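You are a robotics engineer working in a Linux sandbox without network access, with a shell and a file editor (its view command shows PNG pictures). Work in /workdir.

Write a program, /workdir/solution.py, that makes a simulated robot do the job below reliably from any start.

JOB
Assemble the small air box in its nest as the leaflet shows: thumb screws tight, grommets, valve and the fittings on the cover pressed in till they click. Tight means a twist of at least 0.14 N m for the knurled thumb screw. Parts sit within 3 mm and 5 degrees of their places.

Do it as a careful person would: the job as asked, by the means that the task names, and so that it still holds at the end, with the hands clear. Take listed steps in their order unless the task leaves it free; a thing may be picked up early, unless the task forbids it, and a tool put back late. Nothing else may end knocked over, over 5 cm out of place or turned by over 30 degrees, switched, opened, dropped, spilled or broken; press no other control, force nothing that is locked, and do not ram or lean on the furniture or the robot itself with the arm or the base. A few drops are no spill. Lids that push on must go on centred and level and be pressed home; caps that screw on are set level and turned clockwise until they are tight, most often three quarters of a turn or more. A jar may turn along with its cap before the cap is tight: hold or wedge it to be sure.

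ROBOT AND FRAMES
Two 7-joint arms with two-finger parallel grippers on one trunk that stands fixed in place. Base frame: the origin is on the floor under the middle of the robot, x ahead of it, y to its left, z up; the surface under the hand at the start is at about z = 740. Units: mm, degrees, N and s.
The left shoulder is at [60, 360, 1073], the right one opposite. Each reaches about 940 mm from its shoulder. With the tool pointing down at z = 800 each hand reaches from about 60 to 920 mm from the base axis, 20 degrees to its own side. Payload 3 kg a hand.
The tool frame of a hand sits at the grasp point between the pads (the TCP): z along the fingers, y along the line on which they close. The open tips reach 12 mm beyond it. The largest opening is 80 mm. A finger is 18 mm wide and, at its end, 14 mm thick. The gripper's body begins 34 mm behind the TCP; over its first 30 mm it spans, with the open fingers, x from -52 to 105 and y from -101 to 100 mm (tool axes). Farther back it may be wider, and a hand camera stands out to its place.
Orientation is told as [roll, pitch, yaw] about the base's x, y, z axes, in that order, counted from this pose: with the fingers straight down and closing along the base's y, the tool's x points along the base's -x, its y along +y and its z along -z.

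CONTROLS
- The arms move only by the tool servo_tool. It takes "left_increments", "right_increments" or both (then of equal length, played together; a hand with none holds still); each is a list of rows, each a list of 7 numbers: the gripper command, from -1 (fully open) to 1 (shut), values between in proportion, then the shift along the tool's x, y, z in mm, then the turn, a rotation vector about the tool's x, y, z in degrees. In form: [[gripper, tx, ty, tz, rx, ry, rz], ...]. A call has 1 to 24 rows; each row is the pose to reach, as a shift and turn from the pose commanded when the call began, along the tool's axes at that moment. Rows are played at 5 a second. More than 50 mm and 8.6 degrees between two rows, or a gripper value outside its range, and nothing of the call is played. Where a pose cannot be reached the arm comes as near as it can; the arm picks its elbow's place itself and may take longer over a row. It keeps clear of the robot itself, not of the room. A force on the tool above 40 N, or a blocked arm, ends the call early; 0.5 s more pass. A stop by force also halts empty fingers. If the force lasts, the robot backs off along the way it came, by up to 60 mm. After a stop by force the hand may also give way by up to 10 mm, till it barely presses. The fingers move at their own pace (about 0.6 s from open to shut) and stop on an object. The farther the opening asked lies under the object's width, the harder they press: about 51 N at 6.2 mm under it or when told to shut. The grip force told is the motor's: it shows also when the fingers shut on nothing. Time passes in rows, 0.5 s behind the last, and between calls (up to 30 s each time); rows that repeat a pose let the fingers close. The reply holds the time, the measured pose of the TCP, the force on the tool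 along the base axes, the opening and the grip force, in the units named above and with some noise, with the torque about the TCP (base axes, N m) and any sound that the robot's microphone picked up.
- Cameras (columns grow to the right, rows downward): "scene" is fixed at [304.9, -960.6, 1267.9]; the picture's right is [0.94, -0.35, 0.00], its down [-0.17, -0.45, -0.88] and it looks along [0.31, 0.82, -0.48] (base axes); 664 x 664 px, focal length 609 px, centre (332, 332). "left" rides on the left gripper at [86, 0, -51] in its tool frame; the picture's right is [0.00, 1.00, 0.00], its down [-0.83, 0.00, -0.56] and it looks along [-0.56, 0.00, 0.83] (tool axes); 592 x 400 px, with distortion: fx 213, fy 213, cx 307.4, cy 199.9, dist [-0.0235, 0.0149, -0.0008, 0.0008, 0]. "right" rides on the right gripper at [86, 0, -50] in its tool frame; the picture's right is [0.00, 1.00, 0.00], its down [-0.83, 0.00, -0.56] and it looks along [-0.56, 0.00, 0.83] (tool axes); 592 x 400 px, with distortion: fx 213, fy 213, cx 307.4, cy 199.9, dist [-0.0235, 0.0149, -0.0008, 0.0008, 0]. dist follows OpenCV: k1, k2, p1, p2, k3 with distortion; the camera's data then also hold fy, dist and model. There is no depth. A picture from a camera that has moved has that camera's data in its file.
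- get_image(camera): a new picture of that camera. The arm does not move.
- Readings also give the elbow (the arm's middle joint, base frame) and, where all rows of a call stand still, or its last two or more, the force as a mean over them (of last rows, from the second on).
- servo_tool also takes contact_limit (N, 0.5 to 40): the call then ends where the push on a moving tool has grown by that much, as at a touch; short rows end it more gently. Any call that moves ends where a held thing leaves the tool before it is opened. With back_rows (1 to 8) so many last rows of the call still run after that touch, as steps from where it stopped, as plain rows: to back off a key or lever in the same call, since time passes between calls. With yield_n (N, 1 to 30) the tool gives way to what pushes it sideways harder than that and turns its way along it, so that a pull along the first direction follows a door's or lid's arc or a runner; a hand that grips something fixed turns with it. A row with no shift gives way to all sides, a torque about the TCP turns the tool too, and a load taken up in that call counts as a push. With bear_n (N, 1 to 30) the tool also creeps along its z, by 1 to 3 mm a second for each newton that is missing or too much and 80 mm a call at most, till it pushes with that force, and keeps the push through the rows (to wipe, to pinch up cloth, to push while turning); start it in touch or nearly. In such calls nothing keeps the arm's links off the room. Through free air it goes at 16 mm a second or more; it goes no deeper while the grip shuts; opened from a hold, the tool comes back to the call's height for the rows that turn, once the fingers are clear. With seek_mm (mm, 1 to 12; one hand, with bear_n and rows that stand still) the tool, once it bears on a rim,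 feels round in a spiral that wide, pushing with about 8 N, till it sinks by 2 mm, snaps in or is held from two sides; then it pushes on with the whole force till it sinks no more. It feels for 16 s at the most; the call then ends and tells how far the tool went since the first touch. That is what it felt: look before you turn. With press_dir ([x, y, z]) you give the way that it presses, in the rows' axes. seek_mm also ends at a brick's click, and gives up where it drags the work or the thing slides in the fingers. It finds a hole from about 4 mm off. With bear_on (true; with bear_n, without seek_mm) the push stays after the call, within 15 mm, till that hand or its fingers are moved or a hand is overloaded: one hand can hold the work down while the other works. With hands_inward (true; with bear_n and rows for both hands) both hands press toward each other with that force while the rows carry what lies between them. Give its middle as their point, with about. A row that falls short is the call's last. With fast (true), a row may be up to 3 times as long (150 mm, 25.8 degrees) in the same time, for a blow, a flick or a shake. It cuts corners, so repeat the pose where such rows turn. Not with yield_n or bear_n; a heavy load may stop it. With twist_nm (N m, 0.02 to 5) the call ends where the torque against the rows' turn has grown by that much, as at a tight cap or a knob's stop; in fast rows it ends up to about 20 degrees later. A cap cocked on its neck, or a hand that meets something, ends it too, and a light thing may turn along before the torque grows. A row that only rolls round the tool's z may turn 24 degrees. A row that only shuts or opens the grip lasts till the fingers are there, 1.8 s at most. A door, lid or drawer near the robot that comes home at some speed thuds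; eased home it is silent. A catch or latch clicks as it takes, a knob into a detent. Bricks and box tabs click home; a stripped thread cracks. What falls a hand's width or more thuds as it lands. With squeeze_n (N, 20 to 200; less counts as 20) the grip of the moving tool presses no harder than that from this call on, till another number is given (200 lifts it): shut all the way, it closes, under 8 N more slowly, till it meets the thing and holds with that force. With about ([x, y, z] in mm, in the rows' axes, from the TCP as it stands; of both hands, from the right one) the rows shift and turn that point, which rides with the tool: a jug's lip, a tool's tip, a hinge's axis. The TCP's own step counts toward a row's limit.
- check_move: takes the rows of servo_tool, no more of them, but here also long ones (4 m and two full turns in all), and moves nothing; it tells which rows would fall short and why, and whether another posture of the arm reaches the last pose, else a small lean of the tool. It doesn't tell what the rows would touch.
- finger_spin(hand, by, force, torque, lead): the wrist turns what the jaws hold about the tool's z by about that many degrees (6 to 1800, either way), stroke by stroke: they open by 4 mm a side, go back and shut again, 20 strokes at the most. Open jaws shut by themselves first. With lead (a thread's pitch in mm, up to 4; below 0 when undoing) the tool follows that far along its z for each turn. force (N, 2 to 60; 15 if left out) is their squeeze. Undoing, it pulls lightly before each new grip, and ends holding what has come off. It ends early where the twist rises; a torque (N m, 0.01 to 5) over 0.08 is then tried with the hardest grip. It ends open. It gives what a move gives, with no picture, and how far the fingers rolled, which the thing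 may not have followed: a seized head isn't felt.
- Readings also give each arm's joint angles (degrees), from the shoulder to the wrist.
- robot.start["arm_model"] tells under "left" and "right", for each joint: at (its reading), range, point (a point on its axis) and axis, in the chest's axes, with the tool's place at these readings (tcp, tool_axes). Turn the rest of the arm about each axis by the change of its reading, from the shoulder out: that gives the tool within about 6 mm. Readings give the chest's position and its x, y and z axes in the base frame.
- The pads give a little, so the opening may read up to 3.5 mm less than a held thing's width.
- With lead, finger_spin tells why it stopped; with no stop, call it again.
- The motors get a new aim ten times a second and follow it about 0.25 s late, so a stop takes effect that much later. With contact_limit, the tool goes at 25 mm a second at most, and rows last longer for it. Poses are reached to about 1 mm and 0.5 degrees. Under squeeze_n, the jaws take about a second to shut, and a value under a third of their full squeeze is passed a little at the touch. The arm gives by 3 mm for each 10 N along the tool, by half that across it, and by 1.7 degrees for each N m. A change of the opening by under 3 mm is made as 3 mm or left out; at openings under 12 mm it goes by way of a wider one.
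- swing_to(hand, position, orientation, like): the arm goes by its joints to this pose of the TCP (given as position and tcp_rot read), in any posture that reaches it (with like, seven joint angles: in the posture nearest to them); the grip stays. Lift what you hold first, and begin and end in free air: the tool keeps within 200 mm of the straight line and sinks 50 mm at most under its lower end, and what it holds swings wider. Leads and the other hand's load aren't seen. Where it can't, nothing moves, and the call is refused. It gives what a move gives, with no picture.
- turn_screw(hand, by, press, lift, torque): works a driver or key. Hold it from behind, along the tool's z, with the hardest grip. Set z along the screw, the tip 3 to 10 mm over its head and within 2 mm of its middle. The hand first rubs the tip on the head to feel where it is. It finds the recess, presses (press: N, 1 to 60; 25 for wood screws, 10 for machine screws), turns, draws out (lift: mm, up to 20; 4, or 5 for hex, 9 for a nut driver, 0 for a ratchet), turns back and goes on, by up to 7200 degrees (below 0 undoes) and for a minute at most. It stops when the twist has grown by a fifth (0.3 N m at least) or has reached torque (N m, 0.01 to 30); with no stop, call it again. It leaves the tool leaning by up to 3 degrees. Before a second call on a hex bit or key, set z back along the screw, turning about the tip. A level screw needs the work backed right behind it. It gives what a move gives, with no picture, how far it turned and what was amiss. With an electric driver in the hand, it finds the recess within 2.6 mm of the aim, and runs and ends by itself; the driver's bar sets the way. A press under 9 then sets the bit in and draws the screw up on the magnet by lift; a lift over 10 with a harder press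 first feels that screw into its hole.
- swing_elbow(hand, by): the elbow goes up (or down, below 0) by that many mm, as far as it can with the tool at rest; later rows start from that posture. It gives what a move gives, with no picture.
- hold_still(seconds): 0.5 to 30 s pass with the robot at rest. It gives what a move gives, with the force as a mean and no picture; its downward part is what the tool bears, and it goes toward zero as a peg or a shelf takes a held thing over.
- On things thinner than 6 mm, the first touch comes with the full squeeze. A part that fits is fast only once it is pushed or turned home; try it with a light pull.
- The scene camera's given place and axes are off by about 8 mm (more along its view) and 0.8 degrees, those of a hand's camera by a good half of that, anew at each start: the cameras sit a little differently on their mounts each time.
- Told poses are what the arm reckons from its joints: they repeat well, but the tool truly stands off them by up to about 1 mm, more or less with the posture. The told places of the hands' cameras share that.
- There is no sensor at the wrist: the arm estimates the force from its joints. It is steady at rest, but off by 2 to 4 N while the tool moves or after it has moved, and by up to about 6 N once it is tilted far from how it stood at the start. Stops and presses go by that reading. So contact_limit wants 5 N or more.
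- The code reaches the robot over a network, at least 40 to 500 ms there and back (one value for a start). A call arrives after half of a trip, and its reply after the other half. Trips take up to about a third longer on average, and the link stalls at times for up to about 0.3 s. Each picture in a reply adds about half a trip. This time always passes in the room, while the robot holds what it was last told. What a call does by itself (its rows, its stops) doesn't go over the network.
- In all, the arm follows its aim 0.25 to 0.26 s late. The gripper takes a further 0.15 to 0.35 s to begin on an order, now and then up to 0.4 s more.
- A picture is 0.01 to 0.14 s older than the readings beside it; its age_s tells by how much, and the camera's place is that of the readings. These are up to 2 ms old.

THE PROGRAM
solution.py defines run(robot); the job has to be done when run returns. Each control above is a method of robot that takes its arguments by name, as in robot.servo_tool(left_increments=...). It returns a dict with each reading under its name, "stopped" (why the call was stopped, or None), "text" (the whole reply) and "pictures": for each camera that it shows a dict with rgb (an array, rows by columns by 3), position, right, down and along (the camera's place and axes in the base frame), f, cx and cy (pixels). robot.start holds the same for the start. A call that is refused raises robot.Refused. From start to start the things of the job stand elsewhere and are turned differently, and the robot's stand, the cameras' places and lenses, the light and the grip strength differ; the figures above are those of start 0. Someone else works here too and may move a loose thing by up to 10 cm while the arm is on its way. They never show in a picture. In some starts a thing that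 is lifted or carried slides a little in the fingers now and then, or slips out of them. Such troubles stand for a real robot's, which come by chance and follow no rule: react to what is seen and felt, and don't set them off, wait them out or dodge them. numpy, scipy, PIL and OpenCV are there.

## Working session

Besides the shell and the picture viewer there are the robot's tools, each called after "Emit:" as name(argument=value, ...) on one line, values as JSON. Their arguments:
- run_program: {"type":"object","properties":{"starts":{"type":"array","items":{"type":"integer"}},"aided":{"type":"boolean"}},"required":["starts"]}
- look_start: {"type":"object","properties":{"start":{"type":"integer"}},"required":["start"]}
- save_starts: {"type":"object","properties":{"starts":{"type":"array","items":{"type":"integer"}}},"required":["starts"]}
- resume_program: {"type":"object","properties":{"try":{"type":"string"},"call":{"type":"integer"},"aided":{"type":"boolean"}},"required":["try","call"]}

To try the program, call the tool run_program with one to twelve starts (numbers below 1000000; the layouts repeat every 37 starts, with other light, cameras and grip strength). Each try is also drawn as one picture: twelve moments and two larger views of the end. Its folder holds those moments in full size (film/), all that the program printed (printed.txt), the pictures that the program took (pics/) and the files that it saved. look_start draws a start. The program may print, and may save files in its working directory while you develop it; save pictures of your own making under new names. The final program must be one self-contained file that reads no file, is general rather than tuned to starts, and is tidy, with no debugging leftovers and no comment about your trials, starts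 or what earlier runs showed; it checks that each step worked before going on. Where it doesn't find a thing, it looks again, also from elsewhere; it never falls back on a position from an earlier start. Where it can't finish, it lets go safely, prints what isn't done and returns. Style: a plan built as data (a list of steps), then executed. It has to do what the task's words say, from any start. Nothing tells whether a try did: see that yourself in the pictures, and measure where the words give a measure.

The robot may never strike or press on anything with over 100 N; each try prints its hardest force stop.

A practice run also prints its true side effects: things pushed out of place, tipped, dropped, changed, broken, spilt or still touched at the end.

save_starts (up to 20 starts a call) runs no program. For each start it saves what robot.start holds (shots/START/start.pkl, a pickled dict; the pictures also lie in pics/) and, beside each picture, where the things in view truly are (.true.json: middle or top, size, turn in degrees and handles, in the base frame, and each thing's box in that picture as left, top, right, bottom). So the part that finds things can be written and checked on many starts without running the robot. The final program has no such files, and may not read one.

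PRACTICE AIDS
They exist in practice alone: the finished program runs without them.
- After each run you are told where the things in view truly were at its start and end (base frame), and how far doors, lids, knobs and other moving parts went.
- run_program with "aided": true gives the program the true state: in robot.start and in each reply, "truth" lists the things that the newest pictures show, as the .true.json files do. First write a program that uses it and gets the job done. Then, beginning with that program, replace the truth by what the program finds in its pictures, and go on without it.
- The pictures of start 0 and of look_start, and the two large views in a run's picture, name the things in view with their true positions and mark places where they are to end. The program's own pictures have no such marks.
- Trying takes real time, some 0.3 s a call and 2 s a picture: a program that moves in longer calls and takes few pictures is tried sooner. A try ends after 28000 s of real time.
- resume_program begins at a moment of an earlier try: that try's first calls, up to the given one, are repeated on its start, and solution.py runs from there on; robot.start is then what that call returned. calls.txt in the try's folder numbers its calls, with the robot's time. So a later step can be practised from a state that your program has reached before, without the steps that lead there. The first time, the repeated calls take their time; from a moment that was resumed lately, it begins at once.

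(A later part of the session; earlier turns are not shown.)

```bash
cd /workdir && cat src/28_hand* src/30_view* src/40_arm*
```

```text
# ------------------------------------------------------- the hand and its room

CAMERA = np.array([86.2, 0, -50.4])     # in the tool frame
TIP = 12.0                              # how far the fingers reach beyond the TCP


def finger_boxes(opening):
    """The fingers as boxes (low corner, high corner) in the tool frame."""
    return np.array([((-x, y0, z0), (x, y1, z1))
                     for x, inner, outer, z0, z1 in ((9, 0, 14, -6, TIP), (10, 4, 20, -16, -6), (10.5, 8, 27, -34, -16))
                     for y0, y1 in ((opening / 2 + inner, opening / 2 + outer), (-opening / 2 - outer, -opening / 2 - inner))])


def box_points(box, step):
    points = np.stack(np.meshgrid(*(np.linspace(a, b, int(np.ceil((b - a) / step)) + 1) for a, b in zip(*box))), -1)
    return points[np.any((points == box[0]) | (points == box[1]), -1)]


@functools.cache
def finger_points(opening):
    return np.vstack([box_points(box, 3.0 if box[1, 2] == TIP else 5.0) for box in finger_boxes(opening)])


BODY = np.vstack([box_points(box, step) for box, step in (        # the gripper's body, the camera and the wrist
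    (((-16, -92, -41), (16, 92, -34)), 11), (((-21, -101, -100), (21, 101, -49)), 14),
    (((-52, -15, -68), (-30, 15, -44)), 12), (((70, -15, -58), (86, 15, -44)), 12), (((86, -15, -78), (99, 15, -53)), 12),
    (((32, -8, -100), (74, 8, -72)), 14), (((-44, -88, -165), (44, 88, -118)), 32), (((-52, -52, -270), (52, 52, -185)), 35))])


class Relief:
    """The height of the highest thing over each square millimetre of the bench."""

    def __init__(self, things=(), corner=(100, -900), heights=None):
        self.corner = np.array(corner)
        self.heights = np.full((1100, 1900), TABLE, "f4") if heights is None else heights
        self._grown = {0: self.heights}
        for thing in things:
            for piece in thing.shape.solids:
                self.add(piece, thing.pose)

    def near(self, point, things=(), reach=330):
        """The part of the relief around a point, with more things in it."""
        low = np.maximum(np.round(point[:2] - self.corner).astype(int) - reach, 0)
        return Relief(things, self.corner + low, self.heights[low[0]:, low[1]:][:2 * reach, :2 * reach].copy())

    def add(self, piece, pose):
        corners = place(pose, np.vstack([piece.low, piece.high]))[:, :2] - self.corner
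        (i0, j0), (i1, j1) = np.clip([corners.min(0), corners.max(0) + 2], 0, self.heights.shape).astype(int)
        normals = piece.normals @ pose[:3, :3].T
        x, y = np.ogrid[i0:i1, j0:j1]
        top, bottom = np.full((i1 - i0, j1 - j0), np.inf), -np.inf
        for (a, b, c), offset in zip(normals, piece.offsets + normals @ pose[:3, 3]):
            z = (offset - a * (x + self.corner[0]) - b * (y + self.corner[1])) / (c if abs(c) > 1e-6 else 1e-6)
            top, bottom = (np.minimum(top, z), bottom) if c >= -1e-6 else (top, np.maximum(bottom, z))
        self.heights[i0:i1, j0:j1] = np.maximum(self.heights[i0:i1, j0:j1], np.where(top >= bottom, top, TABLE))

    def grown(self, within):
        """The greatest heights within so many mm."""
        if within not in self._grown:
            self._grown[within] = cv2.dilate(self.heights, np.ones((2 * within + 1,) * 2, "u1"))
        return self._grown[within]

    def at(self, points, within=0):
        i, j = ((points[..., k] - self.corner[k] + 0.5).astype("i4").clip(0, self.heights.shape[k] - 1) for k in (0, 1))
        return self.grown(within)[i, j]

    def spare(self, poses, points, within):
        """For each pose, how far the points that ride on it stay above the relief."""
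        spare, points = np.zeros(len(poses)), np.c_[points, np.ones(len(points))].T.astype("f4")
        poses = shifted(poses, -np.r_[self.corner, 0]).astype("f4")
        for first in range(0, len(poses), 100):
            x, y, z = (poses[first:first + 100, k] @ points for k in range(3))
            below = cv2.remap(self.grown(within), y, x, cv2.INTER_NEAREST, borderMode=cv2.BORDER_REPLICATE)
            spare[first:first + 100] = np.min(z - below, 1)
        return spare

    def crowding(self, poses, points, grades):
        """For each pose, the price of the first grade (mm beside, mm below, price) that the points keep."""
        prices, i = np.full(len(poses), np.inf), np.arange(len(poses))
        i = i[self.spare(poses, points[::11], grades[-1][0]) > grades[-1][1]]
        for beside, below, price in reversed(grades):
            i = i[self.spare(poses[i], points, beside) > below]
            prices[i] = price
        return prices


BODY_GRADES = ((12, 6, 0), (8, 3.5, 0.4), (4, 1.5, 1.5))
FINGER_GRADES = ((4, 1.4, 0), (2, 0.9, 0.5), (1, 0.7, 1.5), (0, 0.3, 4))

# ------------------------------------------------------------------ pictures

def sample(image, uv, how=cv2.INTER_LINEAR):
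    """The image's values at pixel positions (0 outside it)."""
    at = np.asarray(uv, "f4").reshape(-1, 2)
    padded = np.pad(at, ((0, -len(at) % 256 or 256), (0, 0))).reshape(-1, 256, 2)
    values = cv2.remap(image, padded, None, how).reshape(-1, *image.shape[2:])
    return values[:len(at)].reshape(uv.shape[:-1] + image.shape[2:])


class Rig:
    """The corrections to an arm's told places: of its camera on the tool, and of the tool in the room."""

    def __init__(self):
        self.mount, self.offset = np.eye(4), np.zeros(3)


class View:
    """A picture from a hand's camera, with the told pose of the tool."""

    def __init__(self, picture, rig, tool, opening):
        self.rgb, self.rig, self.tool, self.opening = picture["rgb"], rig, tool, opening
        u, _, vt = np.linalg.svd(np.array([picture[k] for k in ("right", "down", "along")], float).T)
        self.camera = frame(CAMERA, tool[:3, :3].T @ u @ vt)
        self.f = np.array([picture["f"], picture.get("fy", picture["f"])], float)
        self.centre = np.array([picture["cx"], picture["cy"]], float)
        self.dist = np.array(picture.get("dist", [0] * 5), float)
        self._edges = self._free = self._colours = None

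    @property
    def pose(self):
        pose = self.tool @ self.camera @ self.rig.mount
        pose[:3, 3] += self.rig.offset
        return pose

    @property
    def eye(self):
        return self.pose[:3, 3]

    def from_tool(self):
        """The same view in the frame of the camera's hand."""
        view = copy.copy(self)
        view.tool = frame(-self.rig.offset)
        return view

    def project(self, points):
        pose = self.pose
        q = (points - pose[:3, 3]) @ pose[:3, :3]
        z = np.maximum(q[..., 2], 1e-3)
        x, y = np.clip(q[..., 0] / z, -2.5, 2.5), np.clip(q[..., 1] / z, -2.5, 2.5)
        k1, k2, p1, p2, k3 = self.dist
        r2 = x * x + y * y
        radial = 1 + r2 * (k1 + r2 * (k2 + r2 * k3))
        return np.stack([x * radial + 2 * p1 * x * y + p2 * (r2 + 2 * x * x),
                         y * radial + p1 * (r2 + 2 * y * y) + 2 * p2 * x * y], -1) * self.f + self.centre

    @property
    def free(self):
        """Where the picture is not covered by the camera's own hand."""
        if self._free is None:
            covered = np.ones(self.rgb.shape[:2], "u1")
            covered[1:352, 1:-1] = 0
            for box in finger_boxes(self.opening):
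                corners = self.from_tool().project(np.array(list(itertools.product(*box.T))))
                cv2.fillConvexPoly(covered, cv2.convexHull(np.round(corners).astype("i4")), 1)
            self._free = 1 - cv2.dilate(covered, np.ones((5, 5), "u1"))
        return self._free

    def shows(self, points):
        return sample(self.free, self.project(points), cv2.INTER_NEAREST) > 0

    def edges(self, uv=None):
        """The relative contrast at pixels, as a vector at twice the gradient's angle."""
        if self._edges is None:
            image = cv2.GaussianBlur(self.rgb.astype("f4"), (0, 0), 0.6)
            gx, gy = (cv2.Scharr(image, -1, *d, scale=1 / 32) for d in ((1, 0), (0, 1)))
            doubled = np.dstack([(gx * gx - gy * gy).mean(2), (2 * gx * gy).mean(2)])
            level = cv2.blur(image.mean(2), (5, 5)) + 60
            doubled /= (np.sqrt(np.hypot(doubled[..., 0], doubled[..., 1]) + 1e-6) * level)[..., None]
            self._edges = (doubled * 1e4).astype("i2")
        return (self._edges if uv is None else sample(self._edges, uv)) * np.float32(1e-4)

    def colours(self, uv=None):
        """The colours at pixels, relative to the bare table in the same light."""
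        if self._colours is None:
            image = cv2.GaussianBlur(self.rgb.astype("f4"), (0, 0), 0.7)
            grey = image[:260:4, ::4].reshape(-1, 3)
            grey = grey[grey.min(1) >= min(0.72, np.percentile(grey.min(1) / (grey.max(1) + 1), 90)) * grey.max(1)]
            image /= np.median(grey[grey.sum(1) >= np.percentile(grey.sum(1), 60)], 0) + 1
            light = cv2.morphologyEx(cv2.blur(image.max(2), (5, 5)), cv2.MORPH_CLOSE, np.ones((51, 51), "u1"))
            self._colours = (160 * image / cv2.blur(light, (15, 15)).clip(0.65, 1.2)[..., None]).clip(0, 255).astype("u1")
        return (self._colours if uv is None else sample(self._colours, uv)) / np.float32(160)


FAINT = 0.02        # the relative contrast at which an edge counts half


@dataclass(eq=False)
class Thing:
    kind: str
    shape: Shape
    pose: np.ndarray
    score: float = 0.0

    @property
    def middle(self):
        return place(self.pose, self.shape.middle)

    @property
    def skin(self):
        return place(self.pose, self.shape.skin)

    def at(self, pose):
        return Thing(self.kind, self.shape, pose, self.score)

    def hides(self, points, eye):
        back = inverse(self.pose)
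        sight, middle = unit(points - eye), self.middle - eye
        near = np.flatnonzero((np.linalg.norm(np.cross(sight, middle), axis=1) < self.shape.radius)
                              & (np.linalg.norm(points - eye, axis=1) > np.linalg.norm(middle) - self.shape.radius))
        hidden = np.zeros(len(points), bool)
        hidden[near] = self.shape.hides(place(back, points[near]), place(back, eye))
        return hidden


def seen_edges(thing, view, others=()):
    """The thing's edge samples that a view should show, and the weight of each."""
    i, silhouette = thing.shape.outline(place(inverse(thing.pose), view.eye))
    points = place(thing.pose, thing.shape.points[i])
    keep = view.shows(points)
    for other in others:
        keep[keep] = ~other.hides(points[keep], view.eye)
    return i[keep], (thing.shape.lengths[i] * np.where(silhouette, 1.0, 0.6))[keep]


def edge_pixels(thing, view, i):
    """Edge samples as points, pixels, normals in the picture and pixels per mm along those normals."""
    points = place(thing.pose, thing.shape.points[i])
    uv = view.project(points)
    slopes = np.stack([view.project(points + 0.1 * axis) - uv for axis in (X, Y, Z)], -1) * 10
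    along = unit(np.einsum("nij,nj->ni", slopes, thing.shape.tangents[i] @ thing.pose[:3, :3].T))
    normals = np.c_[-along[:, 1], along[:, 0]]
    return points, uv, normals, np.einsum("ni,nij->nj", normals, slopes)


def doubled(normals):
    return np.stack([normals[..., 0] ** 2 - normals[..., 1] ** 2, 2 * normals[..., 0] * normals[..., 1]], -1)


def match_edges(thing, view, i, reach):
    """Looks for each edge sample across its line: its point, pixels per mm, offset in pixels and strength."""
    points, uv, normals, slopes = edge_pixels(thing, view, i)
    steps = np.arange(-np.ceil(reach) - 1, np.ceil(reach) + 2)
    contrast = np.sum(view.edges(uv[:, None] + normals[:, None] * steps[:, None])
                      * doubled(normals)[:, None], -1).clip(0)
    before, here, after = contrast[:, :-2], contrast[:, 1:-1], contrast[:, 2:]
    strength = np.where((here >= before) & (here > after), here ** 2 / (here ** 2 + FAINT ** 2), 0)
    offsets = steps[1:-1] + 0.5 * (after - before) / np.maximum(2 * here - before - after, 1e-6)
    best = np.argmax(strength * (0.3 + here) / (1 + (offsets / (0.6 * reach)) ** 2), axis=1)
    rows = np.arange(len(i))
    return points, slopes, offsets[rows, best].clip(-reach - 1, reach + 1), strength[rows, best]


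def robust_solve(J, offsets, weights, scale, prior, wish=0.0):
    """Least squares with outliers weighed down; prior is each unknown's stiffness toward its wish."""
    x = np.zeros(J.shape[1])
    for _ in range(3):
        w = weights / (1 + ((offsets - J @ x) / scale) ** 2) ** 2
        x = np.linalg.solve(J.T @ (J * w[:, None]) + np.diag(prior), J.T @ (w * offsets) + prior * wish)
    return x


def motion_rows(points, slopes, about):
    """Pixels per mm of shift and per degree of turn about a point."""
    return np.c_[slopes, np.radians(np.cross(points - about, slopes))]


def nudged(T, x, about):
    return shifted(twisted(T, turn(unit(x[3:]), np.linalg.norm(x[3:])), about), x[:3])


ANY_WAY = np.array([1, 1, 1, 0.1, 0.1, 0.1]) * 0.3      # stiffness against shifts and turns in a fit
LEVEL = np.array([0.3, 0.3, 0.3, 1e9, 1e9, 0.03])
RESTING = np.array([0.3, 0.3, 1e9, 1e9, 1e9, 0.03])
SLIDING = np.array([1, 1, 1e9, 1e9, 1e9, 1])
NEARLY = np.array([3, 3, 10, 1e9, 1e9, 3])
IN_JAWS = np.array([6, 3, 1.5, 1, 0.15, 1])             # in the tool frame


def fit(thing, views, others=(), reaches=(6, 4, 3, 2, 1.5), stiff=ANY_WAY, anchor=None):
    """The thing moved onto the edges in the views, and drawn toward the anchor's pose if there is one.
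    Its score is the share of its edges that are there."""
    thing = thing.at(thing.pose)
    others = [o for o in others if o is not thing]
    seen = looked_from = None
    for reach in reaches:
        if seen is None or gap(looked_from, thing.pose)[0] > 3 or gap(looked_from, thing.pose)[1] > 4:
            seen, looked_from = [(v, *seen_edges(thing, v, others)) for v in views], thing.pose
            seen = [s for s in seen if len(s[1]) > 5]
        if not seen:
            thing.score = 0.0
            return thing
        points, slopes, offsets, strength = map(np.concatenate,
                                                zip(*(match_edges(thing, v, i, reach) for v, i, _ in seen)))
        weights = np.concatenate([w for _, _, w in seen])
        J = motion_rows(points, slopes, thing.middle)
        wish = np.r_[anchor.middle - thing.middle, rotvec(anchor.pose[:3, :3] @ thing.pose[:3, :3].T)] if anchor else 0.0
        x = robust_solve(J, offsets, weights * strength, max(0.7 * reach, 1.0), stiff, wish)
        thing.pose = nudged(thing.pose, x, thing.middle)
    thing.score = np.sum(weights * strength * np.exp(-0.5 * ((offsets - J @ x) / 0.8) ** 2)) / (weights.sum() + 15)
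    return thing


def pad_edges():
    """Edges of the dark pads on the open fingers, in the tool frame."""
    lines = np.array([((9, 41.5, 9.4), (9, 47, 9.4)), ((9, 49.1, -4), (9, 49.1, 7)),
                      ((-9, 41.5, -5.2), (-9, 46.5, -5.2)), ((6, 48.2, -5.6), (-7, 48.2, -5.6))])
    a, b = np.concatenate([lines, lines * (1, -1, 1)]).transpose(1, 0, 2)
    points = a + (b - a) * np.linspace(0, 1, 5)[:, None, None]
    return Thing("pads", SimpleNamespace(points=points.reshape(-1, 3), tangents=np.tile(unit(b - a), (5, 1))), np.eye(4))


def calibrate(things, views, reaches=(18, 15, 12, 10, 8, 6, 5, 5, 4, 3, 2, 2, 1.5)):
    """Fits things that rest on the table as one, together with the rigs of the views, which also show the pads."""
    rigs, about, pads = list(dict.fromkeys(v.rig for v in views)), things[0].middle, pad_edges()
    prior = np.concatenate([RESTING] + [[15.0] * 3 + [300.0] * 3 + [150.0] * 3] * len(rigs))
    seen = [(t, v, *seen_edges(t, v, [o for o in things if o is not t])) for t in things for v in views]
    seen, on_pads = [s for s in seen if len(s[2]) > 20], []
    for rig in rigs:
        view = next(v for v in views if v.rig is rig).from_tool()
        view.rgb, view._edges = sum(v.rgb / np.float32(sum(w.rig is rig for w in views)) for v in views if v.rig is rig), None
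        on_pads.append((pads, view, np.arange(len(pads.shape.points)), 100))
    for reach in reaches:
        rows = []
        for thing, view, i, weights in seen + on_pads * (reach < 6):
            if thing is pads:
                view.tool = frame(-view.rig.offset)
            points, slopes, offsets, strength = match_edges(thing, view, i, reach)
            J, k = np.zeros((len(i), len(prior))), 6 + 9 * rigs.index(view.rig)
            J[:, k:k + 6] = -motion_rows(place(inverse(view.pose), points), slopes @ view.pose[:3, :3], 0)
            if thing is not pads:
                J[:, :6], J[:, k + 6:k + 9] = motion_rows(points, slopes, about), -slopes
            rows.append((J, offsets, weights * strength))
        wish = np.concatenate([np.zeros(6)] + [-np.r_[rig.mount[:3, 3], rotvec(rig.mount[:3, :3]), rig.offset] for rig in rigs])
        x = robust_solve(*map(np.concatenate, zip(*rows)), max(0.7 * reach, 1.0), prior, wish)
        for thing in things:
            thing.pose = nudged(thing.pose, x[:6], about)
        for rig, step in zip(rigs, x[6:].reshape(-1, 9)):
            rig.mount, rig.offset = rig.mount @ nudged(np.eye(4), step[:6], np.zeros(3)), rig.offset + step[6:]
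    for view in views:
        view._free = None

# ---------------------------------------------------------------------- arms

class Chain:
    """An arm with its elbow up. A posture is the forearm's bearing and dip and the three angles of the wrist."""

    def __init__(self, start, side):
        model = start["arm_model"][side]
        points, axes, tcp = (np.array(model[key]) for key in ("point", "axis", "tcp"))
        self.shoulder = start["chest position"] + points[1] @ start["chest axes"]
        self.upper, self.fore = np.linalg.norm(points[3] - points[[1, 4]], axis=1)
        self.crank = np.degrees(np.arcsin(np.linalg.norm(np.cross(unit(points[4] - points[3]), axes[4]))))
        self.length, self.offset = abs((tcp - points[5]) @ axes[6]), np.linalg.norm(np.cross(tcp - points[5], axes[6]))
        self.rolls = np.sort(np.sign(axes[6] @ model["tool_axes"][2]) * np.array(model["range"][6]))

    def solve(self, poses):
        """The postures for tool poses, and about how many degrees each is from a limit (below 0: out of reach)."""
        along = poses[:, :3, 2]
        hub = poses[:, :3, 3] - self.length * along - self.shoulder
        out = unit(hub * (1, 1, 0))
        for _ in range(10):
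            wrist = hub - self.offset * out
            span, bearing = np.linalg.norm(wrist, axis=1), np.arctan2(wrist[:, 1], wrist[:, 0])
            corner = np.arccos(np.clip((span ** 2 + self.fore ** 2 - self.upper ** 2) / (2 * span * self.fore), -1, 1))
            dip = corner - np.arcsin(wrist[:, 2] / span) + np.radians(self.crank)
            forearm = np.c_[np.cos(dip) * np.cos(bearing), np.cos(dip) * np.sin(bearing), -np.sin(dip)]
            out = forearm + out * (self.offset * np.cos(dip) / np.hypot(wrist[:, 0], wrist[:, 1]))[:, None]
            out = unit(out - along * np.sum(out * along, 1, keepdims=True))
        bearing, dip, hinge = np.degrees(bearing), np.degrees(dip), np.cross(out, along)[:, None]
        before, after = (hinge @ turn(Z, bearing) @ turn(Y, 90 + dip))[:, 0], (hinge @ poses[:, :3, :3])[:, 0]
        twist, bend, roll = np.degrees([np.arctan2(-before[:, 0], before[:, 1]),
                                        np.arctan2(np.sum(forearm * out, 1), np.sum(forearm * along, 1)),
                                        np.arctan2(after[:, 0], after[:, 1])])
        roll = (roll - self.rolls.mean() + 180) % 360 + self.rolls.mean() - 180
        room = np.min([roll - self.rolls[0] - 3, self.rolls[1] - 3 - roll, 130 - abs(twist), bend - abs(twist) / 9, 160 - bend,
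                       (self.upper + self.fore - 2 - span) / 2, (span - 220) / 2,
                       (np.sign(self.shoulder[1]) * poses[:, 1, 3] + 300) / 4,
                       90 - 30 * np.linalg.norm(hub - self.offset * out - wrist, axis=1)], axis=0)
        return np.c_[bearing, dip, twist, bend, roll], room

    def sweep(self, A, B):
        """Poses from A (left out) to B along the straight way, with the wrist's joints turning evenly."""
        a, b = self.solve(np.array([A, B]))[0]
        for count in itertools.count(int(gap(A, B)[0] / 45) + 1):
            t = np.linspace(0, 1, count + 1)[:, None]
            bearing, dip, twist, bend, roll = (a + (b - a) * t).T
            R = turn(Z, bearing) @ turn(Y, 90 + dip) @ turn(Z, twist) @ turn(Y, bend) @ turn(Z, roll)
            if np.linalg.norm(rotvec(R[1:] @ np.swapaxes(R[:-1], 1, 2)), axis=1).max() < 8 and abs(b - a).max() < 10 * count:
                return list(frame(A[:3, 3] + (B[:3, 3] - A[:3, 3]) * t, R)[1:])


def between(A, B, mm=45.0, degrees=8.0):
    """Poses from A (left out) to B along the straight way."""
    distance, turned = gap(A, B)
    t = np.linspace(0, 1, int(np.ceil(max(distance / mm, turned / degrees, 1))) + 1)[1:, None]
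    way = Rotation.from_rotvec(rotvec(A[:3, :3].T @ B[:3, :3]) * t, degrees=True).as_matrix()
    return list(frame(A[:3, 3] + (B[:3, 3] - A[:3, 3]) * t, A[:3, :3] @ way))


class Setback(Exception):
    """Something did not go as planned."""


class Arm:
    """An arm and its hand. What the hand holds is a thing whose pose is in the tool frame."""

    def __init__(self, robot, side):
        self.robot, self.side, self.chain = robot, side, Chain(robot.start, side)
        self.rig, self.held, self.width, self.clicks = Rig(), None, 0.0, 0
        self.home = frame((360, np.sign(self.chain.shoulder[1]) * 470, 1010), DOWN)
        self.read(robot.start)
        self.asked = self.opening

    @property
    def pose(self):
        return shifted(self.told, self.rig.offset)

    def read(self, reply):
        rpy = Rotation.from_euler("xyz", reply[self.side + "_tcp_rot"], degrees=True)
        self.told = frame(reply[self.side + "_position"], rpy.as_matrix() @ DOWN)
        self.opening, self.grip_force, self.torque = (reply[self.side + key] for key in ("_gripper_width", "_finger_force", "_ft_torque"))
        self.trouble = reply.get("stopped") or next((key for key in reply if "out of reach" in key), "")
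        self.clicks += any(word in str(reply.get("heard")) for word in ("snap", "click"))
        self.reply = reply

    def rows(self, poses):
        steps = inverse(self.pose) @ np.array(poses)
        rows = np.c_[np.full(len(steps), 1 - self.asked / 40), steps[:, :3, 3], rotvec(steps[:, :3, :3])]
        return {self.side + "_increments": rows.tolist()}

    def play(self, poses, opening=None, **options):
        """Runs through the poses. False if the arm was stopped or fell short."""
        self.asked = self.asked if opening is None else float(np.clip(opening, 0, 80))
        for first in range(0, len(poses), 24):
            self.read(self.robot.servo_tool(**self.rows(poses[first:first + 24]), **options))
            if self.trouble:
                return False
        return True

    def follow(self, poses, opening=None):
        """Runs through poses in free air and comes to rest at the last."""
        if not self.play(poses + poses[-1:], opening):
            raise Setback(f"the {self.side} arm stopped: {self.trouble}")

    def move(self, pose, opening=None, speed=150.0):
        self.follow(between(self.pose, pose, speed / 5), opening)

    def settle(self, pose):
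        """Goes to a pose close by and takes out what the move leaves over."""
        for _ in range(3):
            if gap(self.pose, pose)[0] > 0.3:
                self.move(pose)

    def feel(self, pose):
        """Goes slowly to a pose below, or till the hand touches something. Tells by how much it stays too high."""
        self.play(between(self.pose, pose, 2.2) + [pose], contact_limit=6)
        return self.pose[2, 3] - pose[2, 3]

    def bear(self, force, rows=6, **options):
        """Pushes straight down with a force."""
        self.play([self.pose] * rows, bear_n=force, press_dir=(-self.pose[2, :3]).tolist(), **options)

    def jaws(self, opening, **options):
        self.play([self.pose], opening, **options)

    def look(self):
        picture = self.robot.get_image(camera=self.side)["pictures"][self.side]
        return View(picture, self.rig, self.told, self.opening)
```

```bash
cd /workdir && cat src/50_find*
```

```text
# ------------------------------------------------------------- finding things

# A colour: red, green and blue as shares of the largest, their tolerance, and the range of the largest.
COLOURS = {
    "blue": ((0.36, 0.54, 1), 0.27, 0.0, 2.0),
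    "black": ((1, 1, 1), 0.3, 0.0, 0.68),
    "orange": ((1, 0.5, 0.3), 0.22, 0.2, 2.0),
    "red": ((1, 0.33, 0.28), 0.24, 0.15, 2.0),
    "yellow": ((1, 0.78, 0.36), 0.27, 0.15, 2.0),
    "green": ((0.35, 1, 0.5), 0.38, 0.1, 2.0),
    "rubber": ((0.95, 0.95, 1), 0.3, 0.0, 0.72),
    "grey": ((0.93, 0.95, 1), 0.36, 0.0, 2.0),
}
BENCH = (260, 1040, -680, 680)      # where things may lie: the least and greatest x and y


def has_colour(colours, name):
    hue, tolerance, darkest, lightest = COLOURS[name]
    r, g, b = np.moveaxis(colours, -1, 0)
    value = np.maximum(np.maximum(r, g), b)
    miss = sum(((channel + 0.05) / (value + 0.05) - share) ** 2 for channel, share in zip((r, g, b), hue))
    return (miss < tolerance ** 2) & (value >= darkest) & (value <= lightest)


def lattice(box, heights, step):
    return np.stack(np.meshgrid(np.arange(box[0], box[1], step), np.arange(box[2], box[3], step), heights,
                                indexing="ij"), -1).astype("f4")


def vote(views, points, test):
    """For each point, the share of the views near it in which test(view, pixels) gives 1; -1 abstains."""
    shape, points = points.shape[:-1], points.reshape(-1, 3)
    yes, asked = np.zeros(len(points)), np.full(len(points), 0.25)
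    for view in views:
        distance = np.linalg.norm(points - view.eye.astype("f4"), axis=1)
        i = np.flatnonzero(distance < 380)
        uv = view.project(points[i])
        shown = sample(view.free, uv, cv2.INTER_NEAREST) > 0
        i, answers = i[shown], test(view, uv[shown])
        yes[i] += (answers > 0) * (200 / distance[i]) ** 2
        asked[i] += (answers >= 0) * (200 / distance[i]) ** 2
    return (yes / asked).reshape(shape)


def peaks(values, size, least):
    """The indices of the local maxima, the highest first."""
    at = np.argwhere((values == ndimage.maximum_filter(values, size)) & (values > least))
    return at[np.argsort(-values[tuple(at.T)])]


def nearest_views(thing, views, count=6, others=()):
    """The views that show a thing best."""
    def worth(view):
        points = skin[view.shows(skin)]
        for other in others:
            points = points[~other.hides(points, view.eye)]
        return (len(points) / len(skin)) ** 0.5 / np.linalg.norm(view.eye - thing.middle)

    skin = thing.skin[::len(thing.shape.skin) // 40]
    worths = {view: worth(view) for view in views if np.linalg.norm(view.eye - thing.middle) < 420}
    return [v for v in sorted(worths, key=worths.get, reverse=True)[:count] if worths[v] > 0.3 * max(worths.values())]


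LARGE = {"housing": ("black", 50), "cover": ("black", 10), "grid": ("black", 5), "filter": ("orange", 20)}


def flat_guesses(kind, views, box=BENCH, step=3.5):
    """Poses at which a large thing, flat on the table, would cover a patch of its colour."""
    colour, height = LARGE[kind]
    shape, points = SHAPES[kind], lattice(box, [TABLE + height], step)
    seen = vote(views, points, lambda view, uv: has_colour(view.colours(uv), colour))[..., 0].astype("f4")
    half, yaws, match = int(shape.radius / step) + 5, np.arange(0, 180, 4.0), []
    for yaw in yaws:
        cells = np.round(shape.skin[shape.skin_colours == ""] @ turn(Z, yaw).T / step).astype(int) + half
        inside = np.zeros((2 * half + 1,) * 2, "u1")
        inside[cells[:, 0], cells[:, 1]] = 1
        around = cv2.dilate(inside, np.ones((7, 7), "u1")) - inside
        match.append(cv2.filter2D(seen, -1, inside / inside.sum() - around / around.sum(), borderType=cv2.BORDER_CONSTANT))
    return [flat(*points[i, j, 0, :2], TABLE, yaws[np.argmax([m[i, j] for m in match])] + flip)
            for i, j in peaks(np.max(match, 0), 21, 0.05)[:4] for flip in (0, 180)]


def find_large(kind, views, others):
    guesses = [Thing(kind, SHAPES[kind], pose) for pose in flat_guesses(kind, views)]
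    return max((fit(t, nearest_views(t, views, 4), others, (9, 7, 5, 4, 3, 2), RESTING) for t in guesses),
               key=lambda t: t.score, default=None)


def find_station(views):
    """The housing in its nest and the trays behind it. The cameras' mounts are corrected on them."""
    def blue_behind(pose):
        return vote(views, place(pose, SHAPES["trays"].skin[::9]), lambda v, uv: has_colour(v.colours(uv), "blue")).mean()

    pose = max(flat_guesses("housing", views), key=blue_behind, default=np.eye(4))
    station = [Thing(kind, SHAPES[kind], pose) for kind in ("housing", "trays")]
    if blue_behind(pose) < 0.2:
        return station
    near = [v for v in views if np.linalg.norm(station[1].skin[::9] - v.eye, axis=1).min() < 270
            or np.linalg.norm(station[0].middle - v.eye) < 270]
    calibrate(station, near)
    return [fit(t, nearest_views(t, near, 8), station, (2, 1.5), RESTING) for t in station]


def find_leaflet(views, station):
    """The leaflet, which stands behind the trays."""
    guess = Thing("leaflet", SHAPES["leaflet"], station @ flat(0, 240, 0))
    near = [v for v in views if np.linalg.norm(v.eye - place(guess.pose, 40 * Z)) < 330]
    near = sorted(near, key=lambda v: -len(seen_edges(guess, v)[0]))[:6]
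    return max((fit(guess.at(guess.pose @ flat(x, y, 0)), near, (), (8, 6, 4, 3, 2, 1.5), RESTING)
                for x in range(-28, 29, 7) for y in range(-12, 13, 6)), key=lambda t: t.score)


SCENERY = ("leaflet", "room")
SMALL = {"cap": "red", "valve": "red", "bung": "yellow", "bush": "yellow", "elbow": "green", "straightener": "grey",
         "grommet": "rubber", "screw": "grey", "baffle": "grey", "sensor": "grey"}
LIKELY, SURE = 0.3, {"grommet": 0.58, "screw": 0.42, "sensor": 0.4}       # scores at which a part is believed, and beyond doubt
NOT_ROUND = ("baffle", "elbow", "sensor")
LYING = {"screw": (75, 90), "bush": (80, 90), "grommet": (67, 90), "bung": (62, 98)}       # the tilts at which a part rests on its side, if not only at 90


def covered(view, things, colour=None):
    """Where the things' pieces (those of one colour, if given) lie in the picture."""
    mask = np.zeros(view.rgb.shape[:2], "u1")
    for thing in things:
        for piece in (p for p in thing.shape.solids if colour is None or (p.colour or "") == colour):
            points = place(thing.pose, piece.wire)
            ahead = (points - view.eye) @ view.pose[:3, 2] > 5
            if ahead.any():
                cv2.fillConvexPoly(mask, cv2.convexHull(np.round(view.project(points[ahead])).astype("i4")), 1)
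    return mask


def strange(view, known):
    """1 where the picture shows neither the bare table nor a known thing, 0 where it does, -1 where it can't tell."""
    def morph(mask, how, size):
        return cv2.morphologyEx(mask.astype("u1"), how, cv2.getStructuringElement(cv2.MORPH_ELLIPSE, (size, size))) > 0

    colours, edges = view.colours(), view.edges()
    blue, bright = has_colour(colours, "blue"), ~has_colour(colours, "grey")
    trays = covered(view, [t for t in known if t.kind == "trays"])
    plain = covered(view, [t for t in known if t.kind in ("housing", "cover", "grid", *SCENERY)], "")
    rest = covered(view, [t for t in known if t.kind not in ("trays", "housing", "cover", "grid", *SCENERY)]) \
        | covered(view, known, "card")
    sharp = (np.hypot(edges[..., 0], edges[..., 1]) > 0.035) & ~morph(trays | plain | rest, cv2.MORPH_DILATE, 9)
    dark = has_colour(colours, "rubber") & morph(sharp, cv2.MORPH_DILATE, 11)
    odd = np.where(trays, ~blue, bright | dark | morph(sharp, cv2.MORPH_CLOSE, 11))
    odd = morph(odd & ~(blue & morph(trays, cv2.MORPH_DILATE, 7)), cv2.MORPH_OPEN, 5)
    hidden = morph(plain, cv2.MORPH_DILATE, 3) & ~(bright & odd) | morph(rest, cv2.MORPH_DILATE, 5)
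    return np.where(hidden, -1, odd).astype("i2")


def spots(kind, points, weights):
    """The middles of the places where the weights gather, the fullest first."""
    reach, weights = min(SHAPES[kind].radius, 40), weights.copy()
    cells = ((points[:, :2] - points[:, :2].min(0, initial=1e9)) / 3 + 0.5).astype(int)
    while weights.sum() > 1:
        mass = np.zeros(cells.max(0) + 1, "f4")
        np.maximum.at(mass, tuple(cells.T), weights)
        mass = cv2.GaussianBlur(mass, (0, 0), reach / 9, borderType=cv2.BORDER_CONSTANT)[tuple(cells.T)]
        if mass.max() < 0.04:
            return
        middle = points[np.argmax(mass)]
        share = weights * (1 - np.sum((points - middle)[:, :2] ** 2, 1) / reach ** 2).clip(1e-9)
        yield share @ points / share.sum()
        weights[np.linalg.norm((points - middle)[:, :2], axis=1) < 0.7 * reach] = 0


def sphere(count):
    k = np.arange(count) + 0.5
    return turn(Z, 137.508 * k) @ turn(Y, np.degrees(np.arccos(1 - 2 * k / count)))


@functools.cache
def turns_of(kind):
    """Ways in which a part may lie, the upright one first, and the weights of its edges as seen from all round."""
    shape, yaws = SHAPES[kind], turn(Z, np.arange(0, 360, 6 if kind == "baffle" else 22.5))
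    if kind == "baffle":
        turns = np.concatenate([yaws[:30], yaws @ turn(Y, 80)])
    elif kind in NOT_ROUND:
        turns = np.concatenate([yaws, (sphere(44)[:, None] @ yaws).reshape(-1, 3, 3)])
    else:
        tilts = (10, 20) if kind in ("cap", "straightener") else LYING.get(kind, [90])
        turns = np.concatenate([[np.eye(3), turn(Y, 180)], sphere(70), *(turn(Z, np.arange(0, 360, 12)) @ turn(Y, a) for a in tilts)])
    eyes = sphere(200)[:, :, 2]
    weights = np.zeros((len(eyes), len(shape.points)), "f4")
    for row, eye in zip(weights, eyes):
        i, silhouette = shape.outline(shape.middle + 200 * eye)
        row[i] = shape.lengths[i] * np.where(silhouette, 1.0, 0.6)
    return turns, eyes, weights


def guesses_near(kind, centre, floor, views):
    """Poses near a point, between the table and a floor, that put a part's edges on the views' edges; the best first."""
    shape, (turns, eyes, table) = SHAPES[kind], turns_of(kind)
    wide, middle = 3 * round(min(0.45 * shape.radius, 18) / 3), shape.skin.mean(0)
    offsets = (shape.points - middle) @ np.swapaxes(turns, 1, 2)
    tangents = shape.tangents @ np.swapaxes(turns, 1, 2)
    bottom = floor - 21 if floor > TABLE + 21 else TABLE - 2
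    shifts = lattice((-wide, wide + 1) * 2, np.arange(bottom + 5, floor + 30, 3) - centre[2], 3).reshape(-1, 3)
    lowest = centre[2] + shifts[:, 2] + offsets[..., 2].min(1)[:, None]
    possible = (lowest > bottom) & (lowest < floor + 3)
    shifts, possible = shifts[possible.any(0)], possible[:, possible.any(0)]
    hits, total = np.zeros(possible.shape, "f4"), np.full((len(turns), 1), 15.0)
    for view in views:
        weights = table[np.argmax((view.eye - centre) @ turns @ eyes.T, axis=1)]
        h, i = np.nonzero(weights)
        uv = view.project(centre + offsets[h, i])
        along = view.project(centre + offsets[h, i] + 0.1 * tangents[h, i]) - uv
        slant = np.round(np.arctan2(along[:, 0], -along[:, 1]) * 8 / np.pi).astype(int) % 8
        moves = np.round(view.project(centre + shifts) - view.project(centre)).astype(int)
        low, high = np.floor(uv.min(0)) + moves.min(0), np.ceil(uv.max(0)) + moves.max(0) + 1
        if (high - low).max() > 500:
            continue
        contrast = view.edges(np.dstack(np.meshgrid(*map(np.arange, low, high))))
        size = np.hypot(contrast[..., :1], contrast[..., 1:])
        contrast = cv2.GaussianBlur(contrast * size / (size ** 2 + FAINT ** 2), (0, 0), 0.9)
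        strength = contrast @ np.array([(np.cos(a), np.sin(a)) for a in np.arange(8) * np.pi / 4], "f4").T
        strides = 8 * np.array([1, strength.shape[1]])
        cells, cell = np.unique(np.round(uv - low).astype(int) @ strides + slant, return_inverse=True)
        moves, move = np.unique(moves @ strides, return_inverse=True)
        template = sparse.csr_matrix((weights[h, i], (h, cell)), (len(turns), len(cells)))
        strength = np.maximum(strength, 0.5 * strength)
        hits += np.hstack([template @ strength.take(cells[:, None] + moves[k:k + 32]) for k in range(0, len(moves), 32)])[:, move]
        total += weights.sum(1, keepdims=True)
    merits, guesses = possible * hits / total, []
    worth = merits.max(1) * total[:, 0] ** 0.2
    while len(guesses) < 5 and worth.max() > 0:
        h = np.argmax(worth * (turns[:, 2, 2] > 0.999) if not guesses else worth)
        guesses.append(Thing(kind, shape, frame(centre + shifts[np.argmax(merits[h])] - turns[h] @ middle, turns[h]), merits[h].max()))
        worth[(angle(turns[:, :, 2], turns[h, :, 2]) < 25) & ((kind not in NOT_ROUND) | (angle(turns[:, :, 0], turns[h, :, 0]) < 25))] = 0
    return [t for t in guesses if t.score > max(0.7 * merits.max(), 0.1)]


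def guesses_in_holes(kind, centre, others):
    """The part standing in a hole near a point, as deep as it goes."""
    shape = SHAPES[kind]
    for other, hole in ((t, h) for t in others if t.kind == "trays" for h in t.shape.holes):
        at = hole.high.mean(0)
        if np.linalg.norm((place(other.pose, at) - centre)[:2]) < 0.5 * shape.radius + 5:
            for yaw in (0, 90, 180, 270) if kind in NOT_ROUND else (0,):
                poses = (flat(*at[:2], z, yaw) for z in np.arange(2, at[2] - 4))
                for pose in itertools.islice((T for T in poses if not other.shape.blocks(place(T, shape.skin), 0.5).any()), 1):
                    yield Thing(kind, shape, other.pose @ pose)


def judged(thing, views, others, relief):
    """The thing, its score lowered if little of it shows, if its colour is wrong, or if it couldn't lie so."""
    right = seen = 0
    for view in views:
        points, normals = thing.skin[::3], thing.shape.skin_normals[::3] @ thing.pose[:3, :3].T
        keep = (np.sum(normals * unit(view.eye - points), 1) > 0.3) & view.shows(points)
        for other in others:
            keep[keep] = ~other.hides(points[keep], view.eye)
        colours, own = view.colours(view.project(points[keep])), thing.shape.skin_colours[::3][keep]
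        right += np.where(own == "blue", has_colour(colours, "blue"), has_colour(colours, SMALL[thing.kind])).sum()
        seen += keep.sum()
    sunk = np.any([thing.skin[:, 2] < TABLE - 2.5] + [o.shape.blocks(place(inverse(o.pose), thing.skin), 2) for o in others], 0)
    afloat = np.min(thing.skin[:, 2] - relief.at(thing.skin, 2))
    colour, shown = right / (seen + 1), seen / max(len(views), 1) / len(thing.shape.skin[::3])
    thing.score *= min(1, colour / 0.65) * min(1, shown / 0.16) ** 0.5 * np.exp(-8 * sunk.mean() - max(afloat - 3, 0) / 15)
    return thing


def at_rest(thing, views, others, relief):
    """The thing in a nearby pose in which it could rest on a level floor, if the views bear that out."""
    axis, found = thing.pose[:3, 2], [thing]
    for lean in (a for a in (0, 180, *LYING.get(thing.kind, [90])) if abs(a - tilt(thing.pose)) < 18):
        across = unit(np.cross(Z, axis + 1e-6 * X))
        rest = thing.at(twisted(thing.pose, turn(across, lean - tilt(thing.pose)), thing.middle))
        drop = np.min(rest.skin[:, 2] - relief.at(rest.skin))
        for aside in (0, -3, 3) if thing.kind in ("screw", "bush") and 0 < lean < 180 else (0,):
            guess = rest.at(shifted(rest.pose, aside * across - drop * Z * (abs(drop) < 4)))
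            found.append(judged(fit(guess, views, others, (3, 2, 2, 1.5), RESTING if abs(drop) < 4 else LEVEL),
                                views, others, relief))
    return max(found, key=lambda t: t.score * (0.88 if t is thing else 1))


def best_near(kind, centre, views, known, relief):
    """A part's best pose near a point."""
    probe = Thing(kind, SHAPES[kind], frame(centre - SHAPES[kind].middle + 6 * Z))
    others = [t for t in known if np.linalg.norm(t.middle - centre) < t.shape.radius + 50]
    views = nearest_views(probe, views, 6, others)
    guesses = guesses_near(kind, centre, min(relief.at(centre, 12), centre[2] + 8), views[:4])
    found = [fit(t, views, others, (4, 3, 2, 1.5)) for t in guesses] \
        + [fit(t, views, others, (2, 1.5), LEVEL) for t in guesses_in_holes(kind, centre, others)]
    best = max((judged(t, views, others, relief) for t in found), key=lambda t: t.score, default=probe)
    return at_rest(best, views, others, relief) if best.score > 0.2 else best


def find_small(wanted, views, known, box, refuted=()):
    """The small parts in a region, but for the refuted ones; wanted tells how many of each kind there are at most."""
    def mark(view, uv):
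        return sample(marks[view], uv, cv2.INTER_NEAREST)

    def coloured(view, uv):
        return np.where(mark(view, uv) > 0, has_colour(view.colours(uv), SMALL[kind]), mark(view, uv))

    relief, points = Relief(known), lattice(box, [7, 13, 20, 45], 3.0)
    points[..., 2] += relief.at(points) * (1, 1, 1, 0) + (0, 0, 0, TABLE)      # the last is for a screw on its tip
    points = points[(points[..., 2] > relief.at(points)) & (Relief(t for t in known if t.kind in SCENERY).at(points) == TABLE)]
    marks, found = {view: strange(view, known) for view in views}, []
    points = points[vote(views, points, mark) > 0.3]
    for kind in (k for k in SMALL if wanted.get(k)):
        tries = wanted[kind] + (8 if kind in ("sensor", "baffle", "elbow") else 20)
        guesses, best = [], []
        for centre in itertools.islice(spots(kind, points, vote(views, points, coloured) ** 3 * np.where(points[:, 2] == TABLE + 45, 3 * (kind == "screw"), 1)), tries):
            guesses.append(best_near(kind, centre, views, known + found, relief))
            best = []
            for thing in sorted(guesses, key=lambda t: -t.score):
                if thing.score > LIKELY and all(np.linalg.norm(t.middle - thing.middle) > 11 for t in found + best + [t for t in refuted if t.kind == kind]):
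                    best.append(thing)
            if sum(t.score > SURE.get(kind, 0.5) for t in best) >= wanted[kind]:
                break
        for thing in best[:wanted[kind]]:
            found.append(thing)
            points = points[thing.shape.depth(place(inverse(thing.pose), points)) < -7]
    return found
```

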